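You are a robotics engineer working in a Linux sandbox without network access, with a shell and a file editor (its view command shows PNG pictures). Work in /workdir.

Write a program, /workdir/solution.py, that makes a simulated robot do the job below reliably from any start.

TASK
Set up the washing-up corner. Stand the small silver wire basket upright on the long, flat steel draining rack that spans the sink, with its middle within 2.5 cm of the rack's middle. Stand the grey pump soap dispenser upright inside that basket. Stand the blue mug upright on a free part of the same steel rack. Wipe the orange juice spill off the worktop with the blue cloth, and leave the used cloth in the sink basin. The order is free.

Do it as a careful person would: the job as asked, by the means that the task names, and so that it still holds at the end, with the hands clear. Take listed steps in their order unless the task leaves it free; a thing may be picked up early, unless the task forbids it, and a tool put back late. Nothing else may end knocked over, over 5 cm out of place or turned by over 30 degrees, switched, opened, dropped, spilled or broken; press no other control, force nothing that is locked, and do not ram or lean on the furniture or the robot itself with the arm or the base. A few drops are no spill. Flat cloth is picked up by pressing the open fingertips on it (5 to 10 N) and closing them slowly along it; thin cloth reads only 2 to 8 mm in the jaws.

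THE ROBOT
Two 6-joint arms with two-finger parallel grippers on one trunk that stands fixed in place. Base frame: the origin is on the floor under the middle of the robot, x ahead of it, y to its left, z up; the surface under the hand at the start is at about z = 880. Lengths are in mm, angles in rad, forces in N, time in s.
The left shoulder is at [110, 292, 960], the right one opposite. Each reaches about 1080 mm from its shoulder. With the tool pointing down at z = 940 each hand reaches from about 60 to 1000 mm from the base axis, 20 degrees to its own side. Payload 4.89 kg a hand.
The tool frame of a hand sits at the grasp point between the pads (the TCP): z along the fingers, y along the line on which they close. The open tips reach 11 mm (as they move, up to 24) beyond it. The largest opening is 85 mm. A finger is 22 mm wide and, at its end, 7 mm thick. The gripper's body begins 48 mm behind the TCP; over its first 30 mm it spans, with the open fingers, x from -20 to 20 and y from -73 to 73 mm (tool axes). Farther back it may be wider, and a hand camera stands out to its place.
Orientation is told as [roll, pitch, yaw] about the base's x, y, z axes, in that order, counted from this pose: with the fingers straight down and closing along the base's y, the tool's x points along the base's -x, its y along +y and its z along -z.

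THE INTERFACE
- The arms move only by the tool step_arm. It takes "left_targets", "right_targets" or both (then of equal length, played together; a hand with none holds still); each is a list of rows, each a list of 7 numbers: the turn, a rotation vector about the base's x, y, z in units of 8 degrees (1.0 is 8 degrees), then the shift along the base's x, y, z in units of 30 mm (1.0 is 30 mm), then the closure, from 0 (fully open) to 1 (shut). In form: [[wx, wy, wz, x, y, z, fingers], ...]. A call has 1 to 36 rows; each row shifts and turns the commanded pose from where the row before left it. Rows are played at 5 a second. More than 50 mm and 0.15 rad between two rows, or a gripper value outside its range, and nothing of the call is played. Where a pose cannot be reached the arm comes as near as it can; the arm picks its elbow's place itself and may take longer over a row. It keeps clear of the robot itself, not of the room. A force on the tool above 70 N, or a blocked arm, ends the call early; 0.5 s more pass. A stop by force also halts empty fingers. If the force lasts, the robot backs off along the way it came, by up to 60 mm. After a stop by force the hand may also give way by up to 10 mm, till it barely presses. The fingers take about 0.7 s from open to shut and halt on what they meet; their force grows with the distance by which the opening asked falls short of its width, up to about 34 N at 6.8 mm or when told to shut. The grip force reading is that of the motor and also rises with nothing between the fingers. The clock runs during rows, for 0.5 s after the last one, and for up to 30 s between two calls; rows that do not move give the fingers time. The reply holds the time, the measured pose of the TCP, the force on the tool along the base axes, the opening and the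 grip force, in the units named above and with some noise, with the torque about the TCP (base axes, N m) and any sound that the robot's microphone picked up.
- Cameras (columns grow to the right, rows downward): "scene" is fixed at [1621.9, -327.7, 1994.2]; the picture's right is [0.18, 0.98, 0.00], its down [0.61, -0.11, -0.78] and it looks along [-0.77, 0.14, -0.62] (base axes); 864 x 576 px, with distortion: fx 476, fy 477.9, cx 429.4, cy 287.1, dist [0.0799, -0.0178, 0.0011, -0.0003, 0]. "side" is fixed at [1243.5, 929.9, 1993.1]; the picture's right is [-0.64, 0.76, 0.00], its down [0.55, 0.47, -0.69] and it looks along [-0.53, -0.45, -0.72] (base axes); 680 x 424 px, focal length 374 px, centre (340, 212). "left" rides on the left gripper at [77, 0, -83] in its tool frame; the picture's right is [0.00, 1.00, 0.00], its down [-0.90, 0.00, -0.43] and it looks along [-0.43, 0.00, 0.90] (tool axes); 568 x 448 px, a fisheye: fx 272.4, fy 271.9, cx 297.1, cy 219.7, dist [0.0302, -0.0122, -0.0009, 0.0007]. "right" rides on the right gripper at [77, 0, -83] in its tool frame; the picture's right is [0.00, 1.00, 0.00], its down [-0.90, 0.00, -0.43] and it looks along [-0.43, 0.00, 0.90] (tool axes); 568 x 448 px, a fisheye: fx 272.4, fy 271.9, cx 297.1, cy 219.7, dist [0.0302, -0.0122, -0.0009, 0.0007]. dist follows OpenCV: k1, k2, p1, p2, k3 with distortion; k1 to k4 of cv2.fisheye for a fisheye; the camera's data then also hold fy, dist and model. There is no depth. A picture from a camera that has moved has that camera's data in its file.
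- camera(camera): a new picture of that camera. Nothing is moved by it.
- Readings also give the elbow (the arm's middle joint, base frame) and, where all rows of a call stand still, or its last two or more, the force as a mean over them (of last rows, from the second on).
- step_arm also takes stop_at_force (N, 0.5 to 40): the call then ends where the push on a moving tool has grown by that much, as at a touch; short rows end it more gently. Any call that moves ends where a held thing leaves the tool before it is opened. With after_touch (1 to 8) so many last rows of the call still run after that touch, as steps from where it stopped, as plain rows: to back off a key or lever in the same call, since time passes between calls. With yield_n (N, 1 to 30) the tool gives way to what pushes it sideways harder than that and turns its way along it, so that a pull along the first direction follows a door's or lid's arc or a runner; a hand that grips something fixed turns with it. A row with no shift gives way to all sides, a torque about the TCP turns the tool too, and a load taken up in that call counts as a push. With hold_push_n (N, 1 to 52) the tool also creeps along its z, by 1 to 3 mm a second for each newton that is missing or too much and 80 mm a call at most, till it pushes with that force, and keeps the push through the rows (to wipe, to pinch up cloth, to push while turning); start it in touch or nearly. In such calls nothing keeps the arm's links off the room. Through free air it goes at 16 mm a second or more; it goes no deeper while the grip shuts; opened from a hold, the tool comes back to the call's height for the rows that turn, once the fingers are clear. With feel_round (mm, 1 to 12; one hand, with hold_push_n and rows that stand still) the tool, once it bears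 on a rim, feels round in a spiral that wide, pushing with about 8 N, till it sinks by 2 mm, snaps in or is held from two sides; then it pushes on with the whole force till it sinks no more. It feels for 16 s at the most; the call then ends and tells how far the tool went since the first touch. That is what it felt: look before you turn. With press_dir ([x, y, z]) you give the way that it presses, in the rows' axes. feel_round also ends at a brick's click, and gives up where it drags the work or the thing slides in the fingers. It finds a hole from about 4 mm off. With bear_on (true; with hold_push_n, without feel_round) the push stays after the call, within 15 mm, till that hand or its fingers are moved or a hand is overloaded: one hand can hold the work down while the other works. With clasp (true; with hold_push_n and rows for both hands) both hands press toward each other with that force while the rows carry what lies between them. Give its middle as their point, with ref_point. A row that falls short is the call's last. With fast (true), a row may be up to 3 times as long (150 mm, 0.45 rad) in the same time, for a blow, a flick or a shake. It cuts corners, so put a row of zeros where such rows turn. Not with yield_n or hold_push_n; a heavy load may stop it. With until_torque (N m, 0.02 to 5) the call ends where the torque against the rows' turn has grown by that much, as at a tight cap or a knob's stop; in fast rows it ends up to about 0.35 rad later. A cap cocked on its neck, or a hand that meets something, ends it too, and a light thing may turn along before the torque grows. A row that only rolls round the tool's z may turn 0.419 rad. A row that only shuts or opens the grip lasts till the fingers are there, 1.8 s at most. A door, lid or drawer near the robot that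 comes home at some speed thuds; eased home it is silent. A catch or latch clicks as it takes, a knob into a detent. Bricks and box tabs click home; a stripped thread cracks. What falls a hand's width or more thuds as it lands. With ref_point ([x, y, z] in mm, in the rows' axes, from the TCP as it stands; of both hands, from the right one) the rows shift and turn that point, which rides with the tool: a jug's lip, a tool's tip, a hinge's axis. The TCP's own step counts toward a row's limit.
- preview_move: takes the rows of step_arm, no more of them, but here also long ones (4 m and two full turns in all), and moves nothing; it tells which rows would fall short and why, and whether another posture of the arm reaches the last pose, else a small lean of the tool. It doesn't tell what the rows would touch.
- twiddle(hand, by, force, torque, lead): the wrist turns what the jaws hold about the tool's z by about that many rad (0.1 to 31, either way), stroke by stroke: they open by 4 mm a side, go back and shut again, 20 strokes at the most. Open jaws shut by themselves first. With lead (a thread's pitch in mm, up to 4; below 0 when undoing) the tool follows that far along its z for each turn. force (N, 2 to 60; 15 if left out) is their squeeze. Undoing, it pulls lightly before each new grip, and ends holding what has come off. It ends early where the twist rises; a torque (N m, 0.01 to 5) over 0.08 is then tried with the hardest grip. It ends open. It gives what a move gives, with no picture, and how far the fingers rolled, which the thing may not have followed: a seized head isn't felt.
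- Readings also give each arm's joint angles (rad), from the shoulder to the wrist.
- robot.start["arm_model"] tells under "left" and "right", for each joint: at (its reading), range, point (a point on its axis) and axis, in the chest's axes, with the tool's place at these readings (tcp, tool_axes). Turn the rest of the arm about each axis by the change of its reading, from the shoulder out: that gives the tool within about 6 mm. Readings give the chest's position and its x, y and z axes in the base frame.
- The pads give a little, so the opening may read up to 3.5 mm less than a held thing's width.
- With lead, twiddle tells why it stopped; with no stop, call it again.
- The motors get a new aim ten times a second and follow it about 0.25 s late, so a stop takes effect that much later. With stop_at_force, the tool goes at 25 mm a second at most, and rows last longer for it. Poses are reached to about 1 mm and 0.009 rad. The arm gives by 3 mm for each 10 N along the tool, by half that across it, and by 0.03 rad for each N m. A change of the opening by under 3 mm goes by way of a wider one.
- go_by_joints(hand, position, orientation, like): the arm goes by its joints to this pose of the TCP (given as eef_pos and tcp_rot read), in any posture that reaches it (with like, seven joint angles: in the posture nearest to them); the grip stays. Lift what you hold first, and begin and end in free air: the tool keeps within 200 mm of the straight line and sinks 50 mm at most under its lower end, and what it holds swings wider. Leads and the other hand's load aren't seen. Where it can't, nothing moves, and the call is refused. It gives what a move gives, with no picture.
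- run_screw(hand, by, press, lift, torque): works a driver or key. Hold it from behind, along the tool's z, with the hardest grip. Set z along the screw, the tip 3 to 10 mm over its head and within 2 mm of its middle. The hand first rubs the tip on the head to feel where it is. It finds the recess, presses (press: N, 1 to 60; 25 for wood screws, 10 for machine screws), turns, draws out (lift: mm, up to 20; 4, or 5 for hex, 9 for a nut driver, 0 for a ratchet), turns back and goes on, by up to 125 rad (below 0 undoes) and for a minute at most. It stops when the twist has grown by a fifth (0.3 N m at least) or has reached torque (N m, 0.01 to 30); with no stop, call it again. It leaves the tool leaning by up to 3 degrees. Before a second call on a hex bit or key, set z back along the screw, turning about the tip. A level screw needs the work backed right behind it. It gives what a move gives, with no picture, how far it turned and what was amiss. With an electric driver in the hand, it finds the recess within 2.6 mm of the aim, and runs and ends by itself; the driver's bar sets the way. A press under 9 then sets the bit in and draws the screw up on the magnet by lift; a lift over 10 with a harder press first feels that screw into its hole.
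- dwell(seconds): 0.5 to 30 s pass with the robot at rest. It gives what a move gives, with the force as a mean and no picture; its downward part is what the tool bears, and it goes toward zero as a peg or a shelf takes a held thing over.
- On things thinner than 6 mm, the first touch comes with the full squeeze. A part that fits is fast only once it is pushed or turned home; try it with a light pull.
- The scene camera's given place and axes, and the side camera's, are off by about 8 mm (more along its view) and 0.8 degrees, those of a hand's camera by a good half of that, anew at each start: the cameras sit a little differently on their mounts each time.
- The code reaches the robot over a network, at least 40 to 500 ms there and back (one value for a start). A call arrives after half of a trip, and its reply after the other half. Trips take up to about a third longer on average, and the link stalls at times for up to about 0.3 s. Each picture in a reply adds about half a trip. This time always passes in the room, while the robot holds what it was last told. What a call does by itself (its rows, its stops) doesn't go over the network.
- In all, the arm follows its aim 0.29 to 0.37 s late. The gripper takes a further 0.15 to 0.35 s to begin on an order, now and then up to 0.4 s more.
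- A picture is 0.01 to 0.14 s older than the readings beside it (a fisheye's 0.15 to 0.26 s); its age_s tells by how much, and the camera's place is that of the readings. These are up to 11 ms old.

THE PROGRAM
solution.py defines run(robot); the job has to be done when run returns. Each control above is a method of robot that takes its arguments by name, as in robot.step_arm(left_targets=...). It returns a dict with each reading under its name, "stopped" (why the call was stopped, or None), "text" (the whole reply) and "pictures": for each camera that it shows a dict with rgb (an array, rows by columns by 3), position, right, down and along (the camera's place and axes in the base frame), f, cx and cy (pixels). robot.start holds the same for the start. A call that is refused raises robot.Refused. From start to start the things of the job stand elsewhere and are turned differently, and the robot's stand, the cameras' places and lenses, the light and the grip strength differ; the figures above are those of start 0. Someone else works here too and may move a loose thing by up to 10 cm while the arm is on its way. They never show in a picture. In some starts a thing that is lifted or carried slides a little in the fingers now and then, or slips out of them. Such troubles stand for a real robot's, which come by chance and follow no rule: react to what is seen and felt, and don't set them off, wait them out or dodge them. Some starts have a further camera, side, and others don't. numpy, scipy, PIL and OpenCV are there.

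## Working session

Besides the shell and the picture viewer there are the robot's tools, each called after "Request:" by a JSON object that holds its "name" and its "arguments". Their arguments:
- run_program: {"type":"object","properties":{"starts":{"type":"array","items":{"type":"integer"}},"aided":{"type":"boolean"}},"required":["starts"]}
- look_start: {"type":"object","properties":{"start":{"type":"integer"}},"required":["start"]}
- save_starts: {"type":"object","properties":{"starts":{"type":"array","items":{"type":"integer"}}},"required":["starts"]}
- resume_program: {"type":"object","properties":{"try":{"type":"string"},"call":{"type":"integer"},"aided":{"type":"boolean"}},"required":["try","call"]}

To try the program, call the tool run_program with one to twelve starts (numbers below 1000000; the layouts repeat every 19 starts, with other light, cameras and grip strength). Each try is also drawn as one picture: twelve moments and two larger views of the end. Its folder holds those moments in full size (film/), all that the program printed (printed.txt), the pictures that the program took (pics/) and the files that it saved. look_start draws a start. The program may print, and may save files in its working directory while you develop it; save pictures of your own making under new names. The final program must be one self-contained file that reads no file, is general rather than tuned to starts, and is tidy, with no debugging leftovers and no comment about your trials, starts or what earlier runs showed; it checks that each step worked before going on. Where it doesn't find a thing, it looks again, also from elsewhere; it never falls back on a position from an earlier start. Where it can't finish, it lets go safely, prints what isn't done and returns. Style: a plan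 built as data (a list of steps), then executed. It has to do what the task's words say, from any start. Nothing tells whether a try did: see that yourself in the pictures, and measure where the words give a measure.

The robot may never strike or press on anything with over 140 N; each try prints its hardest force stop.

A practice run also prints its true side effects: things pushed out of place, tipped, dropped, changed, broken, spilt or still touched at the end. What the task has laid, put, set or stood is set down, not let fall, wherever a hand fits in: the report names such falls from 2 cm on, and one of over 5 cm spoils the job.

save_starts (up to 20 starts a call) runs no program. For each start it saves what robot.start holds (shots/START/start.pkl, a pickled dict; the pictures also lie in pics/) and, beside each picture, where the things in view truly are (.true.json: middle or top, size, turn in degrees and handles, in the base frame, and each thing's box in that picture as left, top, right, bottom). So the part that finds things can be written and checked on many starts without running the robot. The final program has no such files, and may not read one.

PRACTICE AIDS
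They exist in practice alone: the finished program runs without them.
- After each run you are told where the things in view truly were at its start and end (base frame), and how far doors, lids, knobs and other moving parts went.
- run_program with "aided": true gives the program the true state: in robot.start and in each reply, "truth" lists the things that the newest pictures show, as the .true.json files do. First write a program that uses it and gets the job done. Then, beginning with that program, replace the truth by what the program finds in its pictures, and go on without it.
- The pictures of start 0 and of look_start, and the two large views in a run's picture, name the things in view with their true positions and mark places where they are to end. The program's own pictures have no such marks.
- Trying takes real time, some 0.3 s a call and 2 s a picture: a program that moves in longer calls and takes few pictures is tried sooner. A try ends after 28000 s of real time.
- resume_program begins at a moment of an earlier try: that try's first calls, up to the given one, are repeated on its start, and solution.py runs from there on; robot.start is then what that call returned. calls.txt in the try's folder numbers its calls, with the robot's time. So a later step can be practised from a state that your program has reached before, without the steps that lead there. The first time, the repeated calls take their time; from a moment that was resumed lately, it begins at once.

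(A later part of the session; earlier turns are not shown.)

Request:
{"name": "run_program", "arguments": {"starts": [0,1,4,5,6,7,8,10,11,13,16,18], "aided": true}}

```text
start 0: the program ran to its end; ended at 373 s after 199 calls; force stops 0; side effects: none; picture: runs/008_start0/film.png
truly, at the start (base frame, mm): wire sponge basket top [288.0, 120.0, 884.0], turned -90.0 degrees; wire draining rack top [687.0, 545.0, 849.0], turned -90.0 degrees; soap dispenser middle [370.0, 20.0, 959.0], turned -90.0 degrees; mug middle [768.0, 245.0, 927.0], turned 88.0 degrees; dish cloth middle [449.0, -184.0, 896.0], its own corners [[412.0, -139.0, 881.0], [379.0, -215.0, 881.0], [521.0, -233.0, 881.0], [525.0, -63.0, 892.0]], 29% lying open; sink top [590.0, 880.0, 683.0], turned -90.0 degrees; soap pump middle [366.0, 20.0, 1073.0], slid to -0.0 (shut 0.0, open 12.0); pump collar middle [370.0, 20.0, 973.0], turned -90.0 degrees; sponge middle [510.0, 350.0, 896.0]; dish brush middle [557.0, -180.0, 900.0], turned -91.0 degrees; bottle brush middle [553.0, 150.0, 912.0], turned -90.0 degrees; side plate middle [690.0, 60.0, 890.0], turned -90.0 degrees; scouring pad middle [645.0, 245.0, 885.0], turned -86.0 degrees; tumbler middle [692.0, -300.0, 950.0], turned -90.0 degrees; spray bottle trigger middle [879.0, 66.0, 1105.0], turned to -0.0 degrees (shut 0.0, open 20.0); dish rack middle [775.0, -260.0, 943.0], turned -90.0 degrees
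truly, at the end (base frame, mm): wire sponge basket top [720.0, 549.0, 854.0], turned 1.0 degrees; wire draining rack top [687.0, 545.0, 849.0], turned -90.0 degrees; soap dispenser middle [703.0, 549.0, 934.0], turned 1.0 degrees; mug middle [533.0, 559.0, 897.0], turned 43.0 degrees; dish cloth middle [572.0, 832.0, 703.0], its own corners [[503.0, 874.0, 685.0], [520.0, 828.0, 685.0], [609.0, 796.0, 683.0], [618.0, 833.0, 683.0]], 17% lying open; sink top [590.0, 880.0, 683.0], turned -90.0 degrees; tap spout middle [774.0, 934.0, 1063.0], turned to 0.0 degrees (shut 0.0, open -50.0); green spout cover middle [830.0, 846.0, 1057.0], turned to 175.9 degrees (shut 0.0, open 176.0); inner shelf hook middle [837.0, 748.0, 1036.0], slid to 0.0 (shut 0.0, open -40.0); outer shelf hook middle [837.0, 708.0, 1036.0], slid to 0.0 (shut 0.0, open -15.0); flask lid with green cover middle [889.0, 845.0, 1044.0], turned -91.0 degrees; spout seal middle [878.0, 743.0, 1027.0], turned -90.0 degrees; wire drying shelf top [905.0, 815.0, 1022.0], turned -90.0 degrees; sealing ring middle [885.0, 741.0, 1024.0], turned -90.0 degrees; green cover release button middle [927.0, 845.0, 1050.0], slid to -0.0 (shut 0.0, open 3.0); tap lever middle [823.0, 953.0, 966.0], turned to -0.0 degrees (shut 0.0, open 28.0)
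truly, parts that move: soap pump slides from 0 (shut) to 12 (open) mm: -0 at the start, -0 to -0 on the way, -0 at the end; spray bottle trigger turns from 0 (shut) to 20 (open) degrees: -0 at the start, -0 to -0 on the way, -0 at the end; yellow cover release button slides from 0 (shut) to 3 (open) mm: -0 at the start, -0 to -0 on the way, -0 at the end; yellow spout cover turns from 0 (shut) to 176 (open) degrees: -0 at the start, -0 to -0 on the way, -0 at the end; outer shelf hook slides from 0 (shut) to -15 (open) mm: 0 at the start, 0 to 0 on the way, 0 at the end; bottle holder slides from 0 (shut) to 350 (open) mm: 0.1 at the start, 0.1 to 0.1 on the way, 0.1 at the end; inner shelf hook slides from 0 (shut) to -40 (open) mm: 0 at the start, 0 to 0 on the way, 0 at the end; green spout cover turns from 0 (shut) to 176 (open) degrees: 175.9 at the start, 175.9 to 175.9 on the way, 175.9 at the end

start 1: the program ran to its end; ended at 410 s after 250 calls; force stops 0; side effects: none; picture: runs/008_start1/film.png
truly, at the start (base frame, mm): wire sponge basket top [325.0, 111.0, 884.0], turned -90.0 degrees; wire draining rack top [687.0, 545.0, 849.0], turned -90.0 degrees; soap dispenser middle [370.0, 20.0, 959.0], turned -90.0 degrees; mug middle [770.0, 302.0, 927.0], turned -90.0 degrees; dish cloth middle [449.0, -184.0, 896.0], its own corners [[412.0, -139.0, 881.0], [379.0, -215.0, 881.0], [521.0, -233.0, 881.0], [525.0, -63.0, 892.0]], 29% lying open; sink top [590.0, 880.0, 683.0], turned -90.0 degrees; soap pump middle [366.0, 20.0, 1073.0], slid to -0.0 (shut 0.0, open 12.0); pump collar middle [370.0, 20.0, 973.0], turned -90.0 degrees; sponge middle [510.0, 350.0, 896.0]; steel flask middle [867.0, 630.0, 1021.0], turned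 -89.0 degrees; outer shelf hook middle [837.0, 708.0, 1036.0], slid to 0.0 (shut 0.0, open -15.0); inner shelf hook middle [837.0, 748.0, 1036.0], slid to 0.0 (shut 0.0, open -40.0); bottle brush middle [553.0, 150.0, 912.0], turned -90.0 degrees; dish brush middle [557.0, -180.0, 900.0], turned -91.0 degrees; spout seal middle [878.0, 743.0, 1027.0], turned -90.0 degrees; scouring pad middle [645.0, 245.0, 885.0], turned -86.0 degrees
truly, at the end (base frame, mm): wire sponge basket top [722.0, 546.0, 854.0], turned 0.0 degrees; wire draining rack top [687.0, 545.0, 849.0], turned -90.0 degrees; soap dispenser middle [705.0, 547.0, 934.0], turned 0.0 degrees; mug middle [534.0, 533.0, 897.0], turned -46.0 degrees; dish cloth middle [575.0, 830.0, 701.0], its own corners [[511.0, 883.0, 685.0], [530.0, 825.0, 685.0], [604.0, 792.0, 683.0], [619.0, 842.0, 683.0]], 18% lying open; sink top [590.0, 880.0, 683.0], turned -90.0 degrees; tap spout middle [774.0, 934.0, 1063.0], turned to 0.0 degrees (shut 0.0, open -50.0); green spout cover middle [830.0, 846.0, 1057.0], turned to 175.9 degrees (shut 0.0, open 176.0); inner shelf hook middle [837.0, 748.0, 1036.0], slid to 0.0 (shut 0.0, open -40.0); outer shelf hook middle [837.0, 708.0, 1036.0], slid to 0.0 (shut 0.0, open -15.0); flask lid with green cover middle [889.0, 845.0, 1044.0], turned -91.0 degrees; spout seal middle [878.0, 743.0, 1027.0], turned -90.0 degrees; wire drying shelf top [905.0, 815.0, 1022.0], turned -90.0 degrees; sealing ring middle [885.0, 741.0, 1024.0], turned -90.0 degrees; tap lever middle [823.0, 953.0, 966.0], turned to -0.0 degrees (shut 0.0, open 28.0); green cover release button middle [927.0, 845.0, 1050.0], slid to -0.0 (shut 0.0, open 3.0)
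truly, parts that move: soap pump slides from 0 (shut) to 12 (open) mm: -0 at the start, -0 to -0 on the way, -0 at the end; outer shelf hook slides from 0 (shut) to -15 (open) mm: 0 at the start, 0 to 0 on the way, 0 at the end; inner shelf hook slides from 0 (shut) to -40 (open) mm: 0 at the start, 0 to 0 on the way, 0 at the end; bottle holder slides from 0 (shut) to 350 (open) mm: 0.1 at the start, 0.1 to 0.1 on the way, 0.1 at the end; yellow spout cover turns from 0 (shut) to 176 (open) degrees: -0 at the start, -0 to -0 on the way, -0 at the end; green spout cover turns from 0 (shut) to 176 (open) degrees: 175.9 at the start, 175.9 to 175.9 on the way, 175.9 at the end; yellow cover release button slides from 0 (shut) to 3 (open) mm: -0 at the start, -0 to -0 on the way, -0 at the end; spray bottle trigger turns from 0 (shut) to 20 (open) degrees: -0 at the start, -0 to -0 on the way, -0 at the end
stand the soap dispenser in the basket: the soap dispenser has slipped in the fingers
stand the soap dispenser in the basket: the soap dispenser has slipped in the fingers

start 4: the program ran to its end; ended at 317 s after 191 calls; force stops 0; side effects: none; picture: runs/008_start4/film.png
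truly, at the start (base frame, mm): wire sponge basket top [435.0, 83.0, 884.0], turned -90.0 degrees; wire draining rack top [686.0, 495.0, 849.0], turned -90.0 degrees; soap dispenser middle [370.0, -30.0, 959.0], turned -90.0 degrees; mug middle [770.0, 252.0, 927.0], turned -90.0 degrees; dish cloth middle [449.0, -234.0, 896.0], its own corners [[412.0, -189.0, 881.0], [379.0, -265.0, 881.0], [521.0, -283.0, 881.0], [525.0, -113.0, 892.0]], 29% lying open; sink top [590.0, 830.0, 683.0], turned -90.0 degrees; soap pump middle [366.0, -30.0, 1073.0], slid to -0.0 (shut 0.0, open 12.0); pump collar middle [370.0, -30.0, 973.0], turned -90.0 degrees; dish brush middle [557.0, -230.0, 900.0], turned -91.0 degrees; side plate middle [690.0, 10.0, 890.0], turned -90.0 degrees; bottle brush middle [553.0, 100.0, 912.0], turned -90.0 degrees; sponge middle [510.0, 300.0, 896.0]; tumbler middle [692.0, -350.0, 950.0], turned -90.0 degrees; spray bottle trigger middle [879.0, 16.0, 1105.0], turned to -0.0 degrees (shut 0.0, open 20.0); dish rack middle [775.0, -310.0, 943.0], turned -90.0 degrees; spray bottle middle [885.0, -20.0, 1015.0], turned -80.0 degrees
truly, at the end (base frame, mm): wire sponge basket top [722.0, 498.0, 854.0], turned 1.0 degrees; wire draining rack top [687.0, 495.0, 849.0], turned -90.0 degrees; soap dispenser middle [704.0, 498.0, 934.0], turned 1.0 degrees; mug middle [534.0, 486.0, 897.0], turned -40.0 degrees; dish cloth middle [578.0, 778.0, 704.0], its own corners [[522.0, 823.0, 685.0], [523.0, 758.0, 686.0], [605.0, 748.0, 683.0], [606.0, 783.0, 683.0]], 17% lying open; sink top [590.0, 830.0, 683.0], turned -90.0 degrees; tap spout middle [773.0, 884.0, 1063.0], turned to 0.0 degrees (shut 0.0, open -50.0); green spout cover middle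 [830.0, 797.0, 1057.0], turned to 175.9 degrees (shut 0.0, open 176.0); inner shelf hook middle [836.0, 698.0, 1036.0], slid to 0.0 (shut 0.0, open -40.0); outer shelf hook middle [836.0, 658.0, 1036.0], slid to 0.0 (shut 0.0, open -15.0); flask lid with green cover middle [889.0, 796.0, 1044.0], turned -91.0 degrees; spout seal middle [878.0, 693.0, 1027.0], turned -90.0 degrees; wire drying shelf top [905.0, 765.0, 1022.0], turned -90.0 degrees; sealing ring middle [884.0, 691.0, 1024.0], turned -90.0 degrees; tap lever middle [823.0, 903.0, 966.0], turned to -0.0 degrees (shut 0.0, open 28.0); soap pump middle [704.0, 494.0, 1048.0], slid to -0.0 (shut 0.0, open 12.0)
truly, parts that move: soap pump slides from 0 (shut) to 12 (open) mm: -0 at the start, -0 to -0 on the way, -0 at the end; spray bottle trigger turns from 0 (shut) to 20 (open) degrees: -0 at the start, -0 to -0 on the way, -0 at the end; yellow cover release button slides from 0 (shut) to 3 (open) mm: -0 at the start, -0 to -0 on the way, -0 at the end; yellow spout cover turns from 0 (shut) to 176 (open) degrees: -0 at the start, -0 to -0 on the way, -0 at the end; outer shelf hook slides from 0 (shut) to -15 (open) mm: 0 at the start, 0 to 0 on the way, 0 at the end; inner shelf hook slides from 0 (shut) to -40 (open) mm: 0 at the start, 0 to 0 on the way, 0 at the end; bottle holder slides from 0 (shut) to 350 (open) mm: 0.1 at the start, 0.1 to 0.1 on the way, 0.1 at the end; green spout cover turns from 0 (shut) to 176 (open) degrees: 175.9 at the start, 175.9 to 175.9 on the way, 175.9 at the end

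start 5: the program ran to its end; ended at 386 s after 196 calls; force stops 0; side effects: none; picture: runs/008_start5/film.png
truly, at the start (base frame, mm): wire sponge basket top [359.0, 76.0, 884.0], turned -90.0 degrees; wire draining rack top [687.0, 495.0, 849.0], turned -90.0 degrees; soap dispenser middle [370.0, -30.0, 959.0], turned -90.0 degrees; mug middle [720.0, 326.0, 927.0], turned -2.0 degrees; dish cloth middle [449.0, -234.0, 896.0], its own corners [[412.0, -189.0, 881.0], [379.0, -265.0, 881.0], [521.0, -283.0, 881.0], [525.0, -113.0, 892.0]], 29% lying open; sink top [590.0, 830.0, 683.0], turned -90.0 degrees; soap pump middle [366.0, -30.0, 1073.0], slid to -0.0 (shut 0.0, open 12.0); pump collar middle [370.0, -30.0, 973.0], turned -90.0 degrees; steel flask middle [867.0, 580.0, 1021.0], turned -89.0 degrees; outer shelf hook middle [837.0, 658.0, 1036.0], slid to 0.0 (shut 0.0, open -15.0); inner shelf hook middle [837.0, 698.0, 1036.0], slid to 0.0 (shut 0.0, open -40.0); sponge middle [510.0, 300.0, 896.0]; dish brush middle [557.0, -230.0, 900.0], turned -91.0 degrees; bottle brush middle [553.0, 100.0, 912.0], turned -90.0 degrees; spout seal middle [878.0, 693.0, 1027.0], turned -90.0 degrees; sealing ring middle [885.0, 691.0, 1024.0], turned -90.0 degrees
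truly, at the end (base frame, mm): wire sponge basket top [723.0, 499.0, 854.0], turned 0.0 degrees; wire draining rack top [687.0, 495.0, 849.0], turned -90.0 degrees; soap dispenser middle [704.0, 499.0, 934.0], turned 0.0 degrees; mug middle [536.0, 487.0, 897.0], turned -27.0 degrees; dish cloth middle [576.0, 774.0, 703.0], its own corners [[516.0, 818.0, 685.0], [527.0, 769.0, 686.0], [641.0, 755.0, 687.0], [610.0, 774.0, 683.0]], 16% lying open; sink top [590.0, 830.0, 683.0], turned -90.0 degrees; tap spout middle [774.0, 884.0, 1063.0], turned to 0.0 degrees (shut 0.0, open -50.0); green spout cover middle [830.0, 796.0, 1057.0], turned to 175.9 degrees (shut 0.0, open 176.0); inner shelf hook middle [837.0, 698.0, 1036.0], slid to 0.0 (shut 0.0, open -40.0); outer shelf hook middle [837.0, 658.0, 1036.0], slid to 0.0 (shut 0.0, open -15.0); flask lid with green cover middle [889.0, 795.0, 1044.0], turned -91.0 degrees; spout seal middle [878.0, 693.0, 1027.0], turned -90.0 degrees; wire drying shelf top [905.0, 765.0, 1022.0], turned -90.0 degrees; sealing ring middle [885.0, 691.0, 1024.0], turned -90.0 degrees; green cover release button middle [927.0, 795.0, 1050.0], slid to -0.0 (shut 0.0, open 3.0); tap lever middle [823.0, 903.0, 966.0], turned to -0.0 degrees (shut 0.0, open 28.0)
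truly, parts that move: soap pump slides from 0 (shut) to 12 (open) mm: -0 at the start, -0 to -0 on the way, -0 at the end; outer shelf hook slides from 0 (shut) to -15 (open) mm: 0 at the start, 0 to 0 on the way, 0 at the end; inner shelf hook slides from 0 (shut) to -40 (open) mm: 0 at the start, 0 to 0 on the way, 0 at the end; green spout cover turns from 0 (shut) to 176 (open) degrees: 175.9 at the start, 175.9 to 175.9 on the way, 175.9 at the end; bottle holder slides from 0 (shut) to 350 (open) mm: 0.1 at the start, 0.1 to 0.1 on the way, 0.1 at the end; yellow cover release button slides from 0 (shut) to 3 (open) mm: -0 at the start, -0 to -0 on the way, -0 at the end; yellow spout cover turns from 0 (shut) to 176 (open) degrees: -0 at the start, -0 to -0 on the way, -0 at the end; spray bottle trigger turns from 0 (shut) to 20 (open) degrees: -0 at the start, -0 to -0 on the way, -0 at the end

start 6: the program ran to its end; ended at 327 s after 197 calls; force stops 0; side effects: none; picture: runs/008_start6/film.png
truly, at the start (base frame, mm): wire sponge basket top [325.0, 126.0, 884.0], turned -90.0 degrees; wire draining rack top [687.0, 545.0, 849.0], turned -90.0 degrees; soap dispenser middle [370.0, 20.0, 959.0], turned -90.0 degrees; mug middle [770.0, 302.0, 927.0], turned -90.0 degrees; dish cloth middle [449.0, -184.0, 896.0], its own corners [[412.0, -139.0, 881.0], [379.0, -215.0, 881.0], [521.0, -233.0, 881.0], [525.0, -63.0, 892.0]], 29% lying open; sink top [590.0, 880.0, 683.0], turned -90.0 degrees; soap pump middle [366.0, 20.0, 1073.0], slid to -0.0 (shut 0.0, open 12.0); pump collar middle [370.0, 20.0, 973.0], turned -90.0 degrees; sponge middle [510.0, 350.0, 896.0]; steel flask middle [867.0, 630.0, 1021.0], turned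 -89.0 degrees; outer shelf hook middle [837.0, 708.0, 1036.0], slid to 0.0 (shut 0.0, open -15.0); bottle brush middle [553.0, 150.0, 912.0], turned -90.0 degrees; inner shelf hook middle [837.0, 748.0, 1036.0], slid to 0.0 (shut 0.0, open -40.0); spout seal middle [878.0, 743.0, 1027.0], turned -90.0 degrees; sealing ring middle [885.0, 741.0, 1024.0], turned -90.0 degrees; dish brush middle [557.0, -180.0, 900.0], turned -91.0 degrees
truly, at the end (base frame, mm): wire sponge basket top [721.0, 548.0, 854.0], turned 1.0 degrees; wire draining rack top [687.0, 545.0, 849.0], turned -90.0 degrees; soap dispenser middle [706.0, 549.0, 934.0], turned 1.0 degrees; mug middle [531.0, 534.0, 897.0], turned -46.0 degrees; dish cloth middle [570.0, 830.0, 701.0], its own corners [[507.0, 879.0, 685.0], [532.0, 816.0, 685.0], [619.0, 789.0, 685.0], [599.0, 836.0, 683.0]], 18% lying open; sink top [590.0, 880.0, 683.0], turned -90.0 degrees; tap spout middle [774.0, 934.0, 1063.0], turned to 0.0 degrees (shut 0.0, open -50.0); green spout cover middle [830.0, 846.0, 1057.0], turned to 175.9 degrees (shut 0.0, open 176.0); inner shelf hook middle [837.0, 748.0, 1036.0], slid to 0.0 (shut 0.0, open -40.0); outer shelf hook middle [837.0, 708.0, 1036.0], slid to 0.0 (shut 0.0, open -15.0); flask lid with green cover middle [889.0, 845.0, 1044.0], turned -91.0 degrees; spout seal middle [878.0, 743.0, 1027.0], turned -90.0 degrees; wire drying shelf top [905.0, 815.0, 1022.0], turned -90.0 degrees; sealing ring middle [885.0, 741.0, 1024.0], turned -90.0 degrees; soap pump middle [706.0, 545.0, 1048.0], slid to -0.0 (shut 0.0, open 12.0); green cover release button middle [927.0, 845.0, 1050.0], slid to -0.0 (shut 0.0, open 3.0)
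truly, parts that move: soap pump slides from 0 (shut) to 12 (open) mm: -0 at the start, -0 to -0 on the way, -0 at the end; outer shelf hook slides from 0 (shut) to -15 (open) mm: 0 at the start, 0 to 0 on the way, 0 at the end; inner shelf hook slides from 0 (shut) to -40 (open) mm: 0 at the start, 0 to 0 on the way, 0 at the end; green spout cover turns from 0 (shut) to 176 (open) degrees: 175.9 at the start, 175.9 to 175.9 on the way, 175.9 at the end; bottle holder slides from 0 (shut) to 350 (open) mm: 0.1 at the start, 0.1 to 0.1 on the way, 0.1 at the end; yellow cover release button slides from 0 (shut) to 3 (open) mm: -0 at the start, -0 to -0 on the way, -0 at the end; yellow spout cover turns from 0 (shut) to 176 (open) degrees: -0 at the start, -0 to -0 on the way, -0 at the end; spray bottle trigger turns from 0 (shut) to 20 (open) degrees: -0 at the start, -0 to -0 on the way, -0 at the end

start 7: the program ran to its end; ended at 322 s after 194 calls; force stops 0; side effects: none; picture: runs/008_start7/film.png
truly, at the start (base frame, mm): wire sponge basket top [458.0, 125.0, 884.0], turned -90.0 degrees; wire draining rack top [687.0, 545.0, 849.0], turned -90.0 degrees; soap dispenser middle [370.0, 20.0, 959.0], turned -90.0 degrees; mug middle [770.0, 302.0, 927.0], turned -90.0 degrees; dish cloth middle [449.0, -184.0, 896.0], its own corners [[412.0, -139.0, 881.0], [379.0, -215.0, 881.0], [521.0, -233.0, 881.0], [525.0, -63.0, 892.0]], 29% lying open; sink top [590.0, 880.0, 683.0], turned -90.0 degrees; soap pump middle [366.0, 20.0, 1073.0], slid to -0.0 (shut 0.0, open 12.0); pump collar middle [370.0, 20.0, 973.0], turned -90.0 degrees; sponge middle [510.0, 350.0, 896.0]; bottle brush middle [553.0, 150.0, 912.0], turned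 -90.0 degrees; scouring pad middle [645.0, 245.0, 885.0], turned -86.0 degrees; dish brush middle [557.0, -180.0, 900.0], turned -91.0 degrees; steel flask middle [867.0, 630.0, 1021.0], turned -89.0 degrees; yellow cover release button middle [844.0, 237.0, 1078.0], slid to -0.0 (shut 0.0, open 3.0); outer shelf hook middle [837.0, 708.0, 1036.0], slid to 0.0 (shut 0.0, open -15.0); yellow spout cover middle [878.0, 249.0, 1097.0], turned to -0.0 degrees (shut 0.0, open 176.0)
truly, at the end (base frame, mm): wire sponge basket top [721.0, 547.0, 854.0], turned 0.0 degrees; wire draining rack top [687.0, 545.0, 849.0], turned -90.0 degrees; soap dispenser middle [705.0, 547.0, 934.0], turned 0.0 degrees; mug middle [535.0, 533.0, 897.0], turned -45.0 degrees; dish cloth middle [579.0, 834.0, 701.0], its own corners [[545.0, 890.0, 684.0], [525.0, 818.0, 685.0], [621.0, 785.0, 683.0], [621.0, 835.0, 683.0]], 18% lying open; sink top [590.0, 880.0, 683.0], turned -90.0 degrees; tap spout middle [774.0, 934.0, 1063.0], turned to 0.0 degrees (shut 0.0, open -50.0); green spout cover middle [830.0, 846.0, 1057.0], turned to 175.9 degrees (shut 0.0, open 176.0); inner shelf hook middle [837.0, 748.0, 1036.0], slid to 0.0 (shut 0.0, open -40.0); outer shelf hook middle [837.0, 708.0, 1036.0], slid to 0.0 (shut 0.0, open -15.0); flask lid with green cover middle [889.0, 845.0, 1044.0], turned -91.0 degrees; spout seal middle [878.0, 743.0, 1027.0], turned -90.0 degrees; wire drying shelf top [905.0, 815.0, 1022.0], turned -90.0 degrees; sealing ring middle [885.0, 741.0, 1024.0], turned -90.0 degrees; tap lever middle [823.0, 953.0, 966.0], turned to -0.0 degrees (shut 0.0, open 28.0); soap pump middle [705.0, 543.0, 1048.0], slid to -0.0 (shut 0.0, open 12.0)
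truly, parts that move: soap pump slides from 0 (shut) to 12 (open) mm: -0 at the start, -0 to -0 on the way, -0 at the end; yellow cover release button slides from 0 (shut) to 3 (open) mm: -0 at the start, -0 to -0 on the way, -0 at the end; outer shelf hook slides from 0 (shut) to -15 (open) mm: 0 at the start, 0 to 0 on the way, 0 at the end; yellow spout cover turns from 0 (shut) to 176 (open) degrees: -0 at the start, -0 to -0 on the way, -0 at the end; bottle holder slides from 0 (shut) to 350 (open) mm: 0.1 at the start, 0.1 to 0.1 on the way, 0.1 at the end; inner shelf hook slides from 0 (shut) to -40 (open) mm: 0 at the start, 0 to 0 on the way, 0 at the end; spray bottle trigger turns from 0 (shut) to 20 (open) degrees: -0 at the start, -0 to -0 on the way, -0 at the end; green spout cover turns from 0 (shut) to 176 (open) degrees: 175.9 at the start, 175.9 to 175.9 on the way, 175.9 at the end

start 8: the program ran to its end; ended at 402 s after 197 calls; force stops 0; side effects: none; picture: runs/008_start8/film.png
truly, at the start (base frame, mm): wire sponge basket top [345.0, 121.0, 884.0], turned -90.0 degrees; wire draining rack top [687.0, 545.0, 849.0], turned -90.0 degrees; soap dispenser middle [370.0, 20.0, 959.0], turned -90.0 degrees; mug middle [841.0, 364.0, 927.0], turned -171.0 degrees; dish cloth middle [449.0, -184.0, 896.0], its own corners [[412.0, -139.0, 881.0], [379.0, -215.0, 881.0], [521.0, -233.0, 881.0], [525.0, -63.0, 892.0]], 29% lying open; sink top [590.0, 880.0, 683.0], turned -90.0 degrees; soap pump middle [366.0, 20.0, 1073.0], slid to -0.0 (shut 0.0, open 12.0); pump collar middle [370.0, 20.0, 973.0], turned -90.0 degrees; bottle brush middle [553.0, 150.0, 912.0], turned -90.0 degrees; sponge middle [510.0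, 350.0, 896.0]; side plate middle [690.0, 60.0, 890.0], turned -90.0 degrees; dish brush middle [557.0, -180.0, 900.0], turned -91.0 degrees; scouring pad middle [645.0, 245.0, 885.0], turned -86.0 degrees; spray bottle trigger middle [879.0, 66.0, 1105.0], turned to -0.0 degrees (shut 0.0, open 20.0); yellow cover release button middle [844.0, 237.0, 1078.0], slid to -0.0 (shut 0.0, open 3.0); spray bottle middle [885.0, 30.0, 1015.0], turned -80.0 degrees
truly, at the end (base frame, mm): wire sponge basket top [722.0, 550.0, 854.0], turned 1.0 degrees; wire draining rack top [687.0, 545.0, 849.0], turned -90.0 degrees; soap dispenser middle [706.0, 551.0, 934.0], turned 1.0 degrees; mug middle [512.0, 531.0, 897.0], turned -131.0 degrees; dish cloth middle [575.0, 823.0, 703.0], its own corners [[546.0, 895.0, 684.0], [521.0, 840.0, 685.0], [593.0, 781.0, 683.0], [595.0, 828.0, 684.0]], 16% lying open; sink top [590.0, 880.0, 683.0], turned -90.0 degrees; tap spout middle [774.0, 934.0, 1063.0], turned to 0.0 degrees (shut 0.0, open -50.0); green spout cover middle [830.0, 846.0, 1057.0], turned to 175.9 degrees (shut 0.0, open 176.0); inner shelf hook middle [837.0, 748.0, 1036.0], slid to 0.0 (shut 0.0, open -40.0); outer shelf hook middle [837.0, 708.0, 1036.0], slid to 0.0 (shut 0.0, open -15.0); flask lid with green cover middle [889.0, 845.0, 1044.0], turned -91.0 degrees; spout seal middle [878.0, 743.0, 1027.0], turned -90.0 degrees; wire drying shelf top [905.0, 815.0, 1022.0], turned -90.0 degrees; sealing ring middle [885.0, 741.0, 1024.0], turned -90.0 degrees; soap pump middle [706.0, 547.0, 1048.0], slid to -0.0 (shut 0.0, open 12.0); green cover release button middle [927.0, 845.0, 1050.0], slid to -0.0 (shut 0.0, open 3.0)
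truly, parts that move: soap pump slides from 0 (shut) to 12 (open) mm: -0 at the start, -0 to -0 on the way, -0 at the end; spray bottle trigger turns from 0 (shut) to 20 (open) degrees: -0 at the start, -0 to -0 on the way, -0 at the end; yellow cover release button slides from 0 (shut) to 3 (open) mm: -0 at the start, -0 to -0 on the way, -0 at the end; yellow spout cover turns from 0 (shut) to 176 (open) degrees: -0 at the start, -0 to -0 on the way, -0 at the end; outer shelf hook slides from 0 (shut) to -15 (open) mm: 0 at the start, 0 to 0 on the way, 0 at the end; bottle holder slides from 0 (shut) to 350 (open) mm: 0.1 at the start, 0.1 to 0.1 on the way, 0.1 at the end; inner shelf hook slides from 0 (shut) to -40 (open) mm: 0 at the start, 0 to 0 on the way, 0 at the end; green spout cover turns from 0 (shut) to 176 (open) degrees: 175.9 at the start, 175.9 to 175.9 on the way, 175.9 at the end

start 10: the program ran to its end; ended at 367 s after 197 calls; force stops 0; side effects: none; picture: runs/008_start10/film.png
truly, at the start (base frame, mm): wire sponge basket top [460.0, 93.0, 884.0], turned -90.0 degrees; wire draining rack top [687.0, 545.0, 849.0], turned -90.0 degrees; soap dispenser middle [370.0, 20.0, 959.0], turned -90.0 degrees; mug middle [762.0, 267.0, 927.0], turned 100.0 degrees; dish cloth middle [449.0, -184.0, 896.0], its own corners [[412.0, -139.0, 881.0], [379.0, -215.0, 881.0], [521.0, -233.0, 881.0], [525.0, -63.0, 892.0]], 29% lying open; sink top [590.0, 880.0, 683.0], turned -90.0 degrees; soap pump middle [366.0, 20.0, 1073.0], slid to -0.0 (shut 0.0, open 12.0); pump collar middle [370.0, 20.0, 973.0], turned -90.0 degrees; sponge middle [510.0, 350.0, 896.0]; bottle brush middle [553.0, 150.0, 912.0], turned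 -90.0 degrees; dish brush middle [557.0, -180.0, 900.0], turned -91.0 degrees; scouring pad middle [645.0, 245.0, 885.0], turned -86.0 degrees; side plate middle [690.0, 60.0, 890.0], turned -90.0 degrees
truly, at the end (base frame, mm): wire sponge basket top [722.0, 549.0, 854.0], turned 1.0 degrees; wire draining rack top [687.0, 545.0, 849.0], turned -90.0 degrees; soap dispenser middle [706.0, 548.0, 934.0], turned 1.0 degrees; mug middle [510.0, 559.0, 897.0], turned 130.0 degrees; dish cloth middle [571.0, 834.0, 703.0], its own corners [[550.0, 879.0, 684.0], [515.0, 837.0, 685.0], [588.0, 787.0, 683.0], [617.0, 836.0, 683.0]], 17% lying open; sink top [590.0, 880.0, 683.0], turned -90.0 degrees; tap spout middle [774.0, 934.0, 1063.0], turned to 0.0 degrees (shut 0.0, open -50.0); green spout cover middle [830.0, 846.0, 1057.0], turned to 175.9 degrees (shut 0.0, open 176.0); inner shelf hook middle [837.0, 748.0, 1036.0], slid to 0.0 (shut 0.0, open -40.0); outer shelf hook middle [837.0, 708.0, 1036.0], slid to 0.0 (shut 0.0, open -15.0); flask lid with green cover middle [889.0, 845.0, 1044.0], turned -91.0 degrees; spout seal middle [878.0, 743.0, 1027.0], turned -90.0 degrees; wire drying shelf top [905.0, 815.0, 1022.0], turned -90.0 degrees; sealing ring middle [885.0, 741.0, 1024.0], turned -90.0 degrees; soap pump middle [706.0, 544.0, 1048.0], slid to -0.0 (shut 0.0, open 12.0); tap lever middle [823.0, 953.0, 966.0], turned to -0.0 degrees (shut 0.0, open 28.0)
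truly, parts that move: soap pump slides from 0 (shut) to 12 (open) mm: -0 at the start, -0 to -0 on the way, -0 at the end; yellow cover release button slides from 0 (shut) to 3 (open) mm: -0 at the start, -0 to -0 on the way, -0 at the end; yellow spout cover turns from 0 (shut) to 176 (open) degrees: -0 at the start, -0 to -0 on the way, -0 at the end; outer shelf hook slides from 0 (shut) to -15 (open) mm: 0 at the start, 0 to 0 on the way, 0 at the end; bottle holder slides from 0 (shut) to 350 (open) mm: 0.1 at the start, 0.1 to 0.1 on the way, 0.1 at the end; inner shelf hook slides from 0 (shut) to -40 (open) mm: 0 at the start, 0 to 0 on the way, 0 at the end; spray bottle trigger turns from 0 (shut) to 20 (open) degrees: -0 at the start, -0 to -0 on the way, -0 at the end; green spout cover turns from 0 (shut) to 176 (open) degrees: 175.9 at the start, 175.9 to 175.9 on the way, 175.9 at the end

start 11: the program ran to its end; ended at 328 s after 193 calls; force stops 0; side effects: none; picture: runs/008_start11/film.png
truly, at the start (base frame, mm): wire sponge basket top [403.0, 133.0, 884.0], turned -90.0 degrees; wire draining rack top [687.0, 545.0, 849.0], turned -90.0 degrees; soap dispenser middle [370.0, 20.0, 959.0], turned -90.0 degrees; mug middle [826.0, 383.0, 927.0], turned 4.0 degrees; dish cloth middle [449.0, -184.0, 896.0], its own corners [[412.0, -139.0, 881.0], [379.0, -215.0, 881.0], [521.0, -233.0, 881.0], [525.0, -63.0, 892.0]], 29% lying open; sink top [590.0, 880.0, 683.0], turned -90.0 degrees; soap pump middle [366.0, 20.0, 1073.0], slid to -0.0 (shut 0.0, open 12.0); pump collar middle [370.0, 20.0, 973.0], turned -90.0 degrees; dish brush middle [557.0, -180.0, 900.0], turned -91.0 degrees; sponge middle [510.0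, 350.0, 896.0]; bottle brush middle [553.0, 150.0, 912.0], turned -90.0 degrees; side plate middle [690.0, 60.0, 890.0], turned -90.0 degrees; tumbler middle [692.0, -300.0, 950.0], turned -90.0 degrees; scouring pad middle [645.0, 245.0, 885.0], turned -86.0 degrees; spray bottle trigger middle [879.0, 66.0, 1105.0], turned to -0.0 degrees (shut 0.0, open 20.0); dish rack middle [775.0, -260.0, 943.0], turned -90.0 degrees
truly, at the end (base frame, mm): wire sponge basket top [723.0, 548.0, 854.0], turned 2.0 degrees; wire draining rack top [687.0, 545.0, 849.0], turned -90.0 degrees; soap dispenser middle [707.0, 549.0, 934.0], turned 2.0 degrees; mug middle [535.0, 540.0, 897.0], turned -30.0 degrees; dish cloth middle [569.0, 831.0, 703.0], its own corners [[510.0, 875.0, 685.0], [514.0, 829.0, 687.0], [603.0, 791.0, 683.0], [622.0, 843.0, 683.0]], 15% lying open; sink top [590.0, 880.0, 683.0], turned -90.0 degrees; tap spout middle [774.0, 934.0, 1063.0], turned to 0.0 degrees (shut 0.0, open -50.0); green spout cover middle [830.0, 846.0, 1057.0], turned to 175.9 degrees (shut 0.0, open 176.0); inner shelf hook middle [837.0, 748.0, 1036.0], slid to 0.0 (shut 0.0, open -40.0); outer shelf hook middle [837.0, 708.0, 1036.0], slid to 0.0 (shut 0.0, open -15.0); flask lid with green cover middle [889.0, 845.0, 1044.0], turned -91.0 degrees; spout seal middle [878.0, 743.0, 1027.0], turned -90.0 degrees; sealing ring middle [885.0, 741.0, 1024.0], turned -90.0 degrees; tap lever middle [823.0, 953.0, 966.0], turned to -0.0 degrees (shut 0.0, open 28.0); green cover release button middle [927.0, 845.0, 1050.0], slid to -0.0 (shut 0.0, open 3.0); soap pump middle [707.0, 545.0, 1048.0], slid to -0.0 (shut 0.0, open 12.0)
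truly, parts that move: soap pump slides from 0 (shut) to 12 (open) mm: -0 at the start, -0 to -0 on the way, -0 at the end; spray bottle trigger turns from 0 (shut) to 20 (open) degrees: -0 at the start, -0 to -0 on the way, -0 at the end; yellow cover release button slides from 0 (shut) to 3 (open) mm: -0 at the start, -0 to -0 on the way, -0 at the end; yellow spout cover turns from 0 (shut) to 176 (open) degrees: -0 at the start, -0 to -0 on the way, -0 at the end; outer shelf hook slides from 0 (shut) to -15 (open) mm: 0 at the start, 0 to 0 on the way, 0 at the end; bottle holder slides from 0 (shut) to 350 (open) mm: 0.1 at the start, 0.1 to 0.1 on the way, 0.1 at the end; inner shelf hook slides from 0 (shut) to -40 (open) mm: 0 at the start, 0 to 0 on the way, 0 at the end; green spout cover turns from 0 (shut) to 176 (open) degrees: 175.9 at the start, 175.9 to 175.9 on the way, 175.9 at the end

start 13: the program ran to its end; ended at 364 s after 208 calls; force stops 0; side effects: none; picture: runs/008_start13/film.png
truly, at the start (base frame, mm): wire sponge basket top [459.0, 8.0, 884.0], turned -90.0 degrees; wire draining rack top [687.0, 545.0, 849.0], turned -90.0 degrees; soap dispenser middle [370.0, 20.0, 959.0], turned -90.0 degrees; mug middle [768.0, 369.0, 927.0], turned 84.0 degrees; dish cloth middle [449.0, -184.0, 896.0], its own corners [[412.0, -139.0, 881.0], [379.0, -215.0, 881.0], [521.0, -233.0, 881.0], [525.0, -63.0, 892.0]], 29% lying open; sink top [590.0, 880.0, 683.0], turned -90.0 degrees; soap pump middle [366.0, 20.0, 1073.0], slid to -0.0 (shut 0.0, open 12.0); pump collar middle [370.0, 20.0, 973.0], turned -90.0 degrees; sponge middle [510.0, 350.0, 896.0]; bottle brush middle [553.0, 150.0, 912.0], turned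 -90.0 degrees; dish brush middle [557.0, -180.0, 900.0], turned -91.0 degrees; side plate middle [690.0, 60.0, 890.0], turned -90.0 degrees; scouring pad middle [645.0, 245.0, 885.0], turned -86.0 degrees; yellow cover release button middle [844.0, 237.0, 1078.0], slid to -0.0 (shut 0.0, open 3.0); steel flask middle [867.0, 630.0, 1021.0], turned -89.0 degrees; spray bottle trigger middle [879.0, 66.0, 1105.0], turned to -0.0 degrees (shut 0.0, open 20.0)
truly, at the end (base frame, mm): wire sponge basket top [724.0, 549.0, 854.0], turned 0.0 degrees; wire draining rack top [687.0, 545.0, 849.0], turned -90.0 degrees; soap dispenser middle [707.0, 549.0, 934.0], turned 0.0 degrees; mug middle [502.0, 544.0, 897.0], turned -178.0 degrees; dish cloth middle [566.0, 832.0, 701.0], its own corners [[499.0, 882.0, 685.0], [522.0, 831.0, 685.0], [612.0, 798.0, 690.0], [602.0, 832.0, 684.0]], 17% lying open; sink top [590.0, 880.0, 683.0], turned -90.0 degrees; tap spout middle [774.0, 934.0, 1063.0], turned to 0.0 degrees (shut 0.0, open -50.0); green spout cover middle [830.0, 846.0, 1057.0], turned to 175.9 degrees (shut 0.0, open 176.0); inner shelf hook middle [837.0, 748.0, 1036.0], slid to 0.0 (shut 0.0, open -40.0); outer shelf hook middle [837.0, 708.0, 1036.0], slid to 0.0 (shut 0.0, open -15.0); flask lid with green cover middle [889.0, 845.0, 1044.0], turned -91.0 degrees; spout seal middle [878.0, 743.0, 1027.0], turned -90.0 degrees; wire drying shelf top [905.0, 815.0, 1022.0], turned -90.0 degrees; sealing ring middle [885.0, 741.0, 1024.0], turned -90.0 degrees; tap lever middle [823.0, 953.0, 966.0], turned to -0.0 degrees (shut 0.0, open 28.0); soap pump middle [707.0, 545.0, 1048.0], slid to -0.0 (shut 0.0, open 12.0)
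truly, parts that move: soap pump slides from 0 (shut) to 12 (open) mm: -0 at the start, -0 to -0 on the way, -0 at the end; yellow cover release button slides from 0 (shut) to 3 (open) mm: -0 at the start, -0 to -0 on the way, -0 at the end; spray bottle trigger turns from 0 (shut) to 20 (open) degrees: -0 at the start, -0 to -0 on the way, -0 at the end; yellow spout cover turns from 0 (shut) to 176 (open) degrees: -0 at the start, -0 to -0 on the way, -0 at the end; outer shelf hook slides from 0 (shut) to -15 (open) mm: 0 at the start, 0 to 0 on the way, 0 at the end; bottle holder slides from 0 (shut) to 350 (open) mm: 0.1 at the start, 0.1 to 0.1 on the way, 0.1 at the end; inner shelf hook slides from 0 (shut) to -40 (open) mm: 0 at the start, 0 to 0 on the way, 0 at the end; green spout cover turns from 0 (shut) to 176 (open) degrees: 175.9 at the start, 175.9 to 175.9 on the way, 175.9 at the end
stand the mug on a free part of the rack: the mug is no longer where it was

start 16: the program ran to its end; ended at 355 s after 241 calls; force stops 1, the hardest at 70 N; side effects: none; picture: runs/008_start16/film.png
truly, at the start (base frame, mm): wire sponge basket top [457.0, 43.0, 884.0], turned -90.0 degrees; wire draining rack top [687.0, 545.0, 849.0], turned -90.0 degrees; soap dispenser middle [370.0, 20.0, 959.0], turned -90.0 degrees; mug middle [883.0, 384.0, 927.0], turned -88.0 degrees; dish cloth middle [449.0, -184.0, 896.0], its own corners [[412.0, -139.0, 881.0], [379.0, -215.0, 881.0], [521.0, -233.0, 881.0], [525.0, -63.0, 892.0]], 29% lying open; sink top [590.0, 880.0, 683.0], turned -90.0 degrees; soap pump middle [366.0, 20.0, 1073.0], slid to -0.0 (shut 0.0, open 12.0); pump collar middle [370.0, 20.0, 973.0], turned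 -90.0 degrees; sponge middle [510.0, 350.0, 896.0]; bottle brush middle [553.0, 150.0, 912.0], turned -90.0 degrees; scouring pad middle [645.0, 245.0, 885.0], turned -86.0 degrees; dish brush middle [557.0, -180.0, 900.0], turned -91.0 degrees
truly, at the end (base frame, mm): wire sponge basket top [721.0, 547.0, 854.0], turned 0.0 degrees; wire draining rack top [687.0, 545.0, 849.0], turned -90.0 degrees; soap dispenser middle [706.0, 548.0, 934.0], turned 0.0 degrees; mug middle [824.0, 352.0, 927.0], turned -87.0 degrees; dish cloth middle [576.0, 835.0, 701.0], its own corners [[566.0, 880.0, 684.0], [521.0, 828.0, 685.0], [603.0, 772.0, 685.0], [606.0, 847.0, 683.0]], 18% lying open; sink top [590.0, 880.0, 683.0], turned -90.0 degrees; tap spout middle [774.0, 934.0, 1063.0], turned to 0.0 degrees (shut 0.0, open -50.0); green spout cover middle [830.0, 846.0, 1057.0], turned to 175.9 degrees (shut 0.0, open 176.0); inner shelf hook middle [837.0, 748.0, 1036.0], slid to 0.0 (shut 0.0, open -40.0); outer shelf hook middle [837.0, 708.0, 1036.0], slid to 0.0 (shut 0.0, open -15.0); flask lid with green cover middle [889.0, 845.0, 1044.0], turned -91.0 degrees; spout seal middle [878.0, 743.0, 1027.0], turned -90.0 degrees; wire drying shelf top [905.0, 815.0, 1022.0], turned -90.0 degrees; sealing ring middle [885.0, 741.0, 1024.0], turned -90.0 degrees; green cover release button middle [927.0, 845.0, 1050.0], slid to -0.0 (shut 0.0, open 3.0); tap lever middle [823.0, 953.0, 966.0], turned to -0.0 degrees (shut 0.0, open 28.0)
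truly, parts that move: soap pump slides from 0 (shut) to 12 (open) mm: -0 at the start, -0 to -0 on the way, -0 at the end; yellow cover release button slides from 0 (shut) to 3 (open) mm: -0 at the start, -0 to -0 on the way, -0 at the end; yellow spout cover turns from 0 (shut) to 176 (open) degrees: -0 at the start, -0 to -0 on the way, -0 at the end; outer shelf hook slides from 0 (shut) to -15 (open) mm: 0 at the start, 0 to 0 on the way, 0 at the end; bottle holder slides from 0 (shut) to 350 (open) mm: 0.1 at the start, 0.1 to 0.1 on the way, 0.1 at the end; inner shelf hook slides from 0 (shut) to -40 (open) mm: 0 at the start, 0 to 0 on the way, 0 at the end; spray bottle trigger turns from 0 (shut) to 20 (open) degrees: -0 at the start, -0 to -0 on the way, -0 at the end; green spout cover turns from 0 (shut) to 176 (open) degrees: 175.9 at the start, 175.9 to 175.9 on the way, 175.9 at the end
stand the mug on a free part of the rack: stopped in row 6 (left hand): the force on the tool passed its limit at 70 N (the readings are from after the stop); the commanded pose is now the measured one
stand the mug on a free part of the rack: the mug is no longer where it was
stand the mug on a free part of the rack: the mug is no longer where it was
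stand the mug on a free part of the rack: the mug is no longer where it was
stand the mug on a free part of the rack: the mug is no longer where it was
Not done: stand the mug on a free part of the rack

start 18: the program ran to its end; ended at 452 s after 290 calls; force stops 0; side effects: none; picture: runs/008_start18/film.png
truly, at the start (base frame, mm): wire sponge basket top [440.0, 133.0, 884.0], turned -90.0 degrees; wire draining rack top [787.0, 545.0, 849.0], turned -90.0 degrees; soap dispenser middle [470.0, 20.0, 959.0], turned -90.0 degrees; mug middle [868.0, 266.0, 927.0], turned -84.0 degrees; dish cloth middle [549.0, -184.0, 896.0], its own corners [[512.0, -139.0, 881.0], [479.0, -215.0, 881.0], [621.0, -233.0, 881.0], [625.0, -63.0, 892.0]], 29% lying open; sink top [690.0, 880.0, 683.0], turned -90.0 degrees; soap pump middle [466.0, 20.0, 1073.0], slid to -0.0 (shut 0.0, open 12.0); pump collar middle [470.0, 20.0, 973.0], turned -90.0 degrees; sponge middle [610.0, 350.0, 896.0]; bottle brush middle [653.0, 150.0, 912.0], turned -90.0 degrees; dish brush middle [657.0, -180.0, 900.0], turned -91.0 degrees; scouring pad middle [745.0, 245.0, 885.0], turned -86.0 degrees; side plate middle [790.0, 60.0, 890.0], turned -90.0 degrees
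truly, at the end (base frame, mm): wire sponge basket top [819.0, 548.0, 854.0], turned 1.0 degrees; wire draining rack top [787.0, 545.0, 849.0], turned -90.0 degrees; soap dispenser middle [802.0, 549.0, 934.0], turned 1.0 degrees; mug middle [634.0, 534.0, 897.0], turned -42.0 degrees; dish cloth middle [677.0, 829.0, 702.0], its own corners [[631.0, 895.0, 685.0], [629.0, 838.0, 685.0], [717.0, 796.0, 683.0], [714.0, 836.0, 683.0]], 17% lying open; sink top [690.0, 880.0, 683.0], turned -90.0 degrees; tap spout middle [874.0, 934.0, 1063.0], turned to 0.0 degrees (shut 0.0, open -50.0); green spout cover middle [930.0, 846.0, 1057.0], turned to 175.9 degrees (shut 0.0, open 176.0); inner shelf hook middle [937.0, 748.0, 1036.0], slid to 0.0 (shut 0.0, open -40.0); outer shelf hook middle [937.0, 708.0, 1036.0], slid to 0.0 (shut 0.0, open -15.0); soap pump middle [802.0, 545.0, 1048.0], slid to -0.0 (shut 0.0, open 12.0); flask lid with green cover middle [989.0, 845.0, 1044.0], turned -91.0 degrees; spout seal middle [978.0, 743.0, 1027.0], turned -90.0 degrees; wire drying shelf top [1005.0, 815.0, 1022.0], turned -90.0 degrees; sealing ring middle [985.0, 741.0, 1024.0], turned -90.0 degrees; tap lever middle [923.0, 953.0, 966.0], turned to -0.0 degrees (shut 0.0, open 28.0)
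truly, parts that move: soap pump slides from 0 (shut) to 12 (open) mm: -0 at the start, -0 to -0 on the way, -0 at the end; yellow cover release button slides from 0 (shut) to 3 (open) mm: -0 at the start, -0 to -0 on the way, -0 at the end; yellow spout cover turns from 0 (shut) to 176 (open) degrees: -0 at the start, -0 to -0 on the way, -0 at the end; outer shelf hook slides from 0 (shut) to -15 (open) mm: 0 at the start, 0 to 0 on the way, 0 at the end; bottle holder slides from 0 (shut) to 350 (open) mm: 0.1 at the start, 0.1 to 0.1 on the way, 0.1 at the end; inner shelf hook slides from 0 (shut) to -40 (open) mm: 0 at the start, 0 to 0 on the way, 0 at the end; green spout cover turns from 0 (shut) to 176 (open) degrees: 175.9 at the start, 175.9 to 175.9 on the way, 175.9 at the end; green cover release button slides from 0 (shut) to 3 (open) mm: -0 at the start, -0 to -0 on the way, -0 at the end
stand the soap dispenser in the basket: the soap dispenser is not to be seen
stand the soap dispenser in the basket: the soap dispenser is not to be seen
stand the soap dispenser in the basket: the soap dispenser is not to be seen
stand the soap dispenser in the basket: the soap dispenser is not to be seen
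stand the soap dispenser in the basket: the soap dispenser is not to be seen
Not done: stand the soap dispenser in the basket
```

```bash
cd /workdir; for d in runs/008_*; do echo == $d; grep "SETBACK\|False\|END\|None" $d/log.txt | cut -c1-140 | head -20; done
```

```text
== runs/008_start0
[199 v38 t373 r1683] END real 1683 cpu 40 pics 39
== runs/008_start1
[82 v18 t138 r329] SETBACK pick the soap dispenser has slipped in the fingers
[112 v24 t183 r426] SETBACK pick the soap dispenser has slipped in the fingers
[250 v50 t410 r1758] END real 1758 cpu 42 pics 51
== runs/008_start10
[197 v38 t366 r1723] END real 1723 cpu 39 pics 39
== runs/008_start11
[193 v38 t328 r1612] END real 1611 cpu 40 pics 39
== runs/008_start13
[118 v25 t200 r468]   fit mug 1 None 
[118 v25 t200 r468] SETBACK confirm the mug is no longer where it was
[208 v41 t364 r1709] END real 1709 cpu 40 pics 42
== runs/008_start16
[121 v24 t187 r418] SETBACK pick stopped in row 6 (left hand): the force on the tool passed its limit at 70 N (the readings are from after t
[141 v27 t206 r457]   fit mug 1 None 
[141 v27 t206 r457] SETBACK confirm the mug is no longer where it was
[157 v30 t223 r496]   fit mug 1 None 
[157 v30 t223 r496] SETBACK confirm the mug is no longer where it was
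[174 v33 t242 r533]   fit mug 1 None 
[174 v33 t242 r533] SETBACK confirm the mug is no longer where it was
[191 v36 t260 r572]   fit mug 1 None 
[191 v36 t260 r572] SETBACK confirm the mug is no longer where it was
[241 v44 t355 r1596] END real 1596 cpu 38 pics 45
== runs/008_start18
[110 v23 t172 r407]   fit soap dispenser 2 None 
[128 v29 t198 r462]   fit soap dispenser 6 None 
[128 v29 t198 r462] SETBACK locate the soap dispenser is not to be seen
[147 v35 t222 r520]   fit soap dispenser 6 None 
[147 v35 t222 r520] SETBACK locate the soap dispenser is not to be seen
[166 v41 t251 r584]   fit soap dispenser 6 None 
[166 v41 t251 r584] SETBACK locate the soap dispenser is not to be seen
[185 v47 t280 r651]   fit soap dispenser 6 None 
[185 v47 t280 r651] SETBACK locate the soap dispenser is not to be seen
[203 v53 t304 r712]   fit soap dispenser 6 None 
[203 v53 t304 r713] SETBACK locate the soap dispenser is not to be seen
[290 v69 t451 r1641] END real 1640 cpu 56 pics 70
== runs/008_start4
[191 v38 t317 r1564] END real 1564 cpu 36 pics 39
== runs/008_start5
[196 v38 t385 r1775] END real 1775 cpu 39 pics 39
== runs/008_start6
[197 v38 t327 r1591] END real 1591 cpu 40 pics 39
== runs/008_start7
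[194 v38 t322 r1546] END real 1546 cpu 41 pics 39
== runs/008_start8
[197 v38 t401 r1672] END real 1671 cpu 36 pics 39
```

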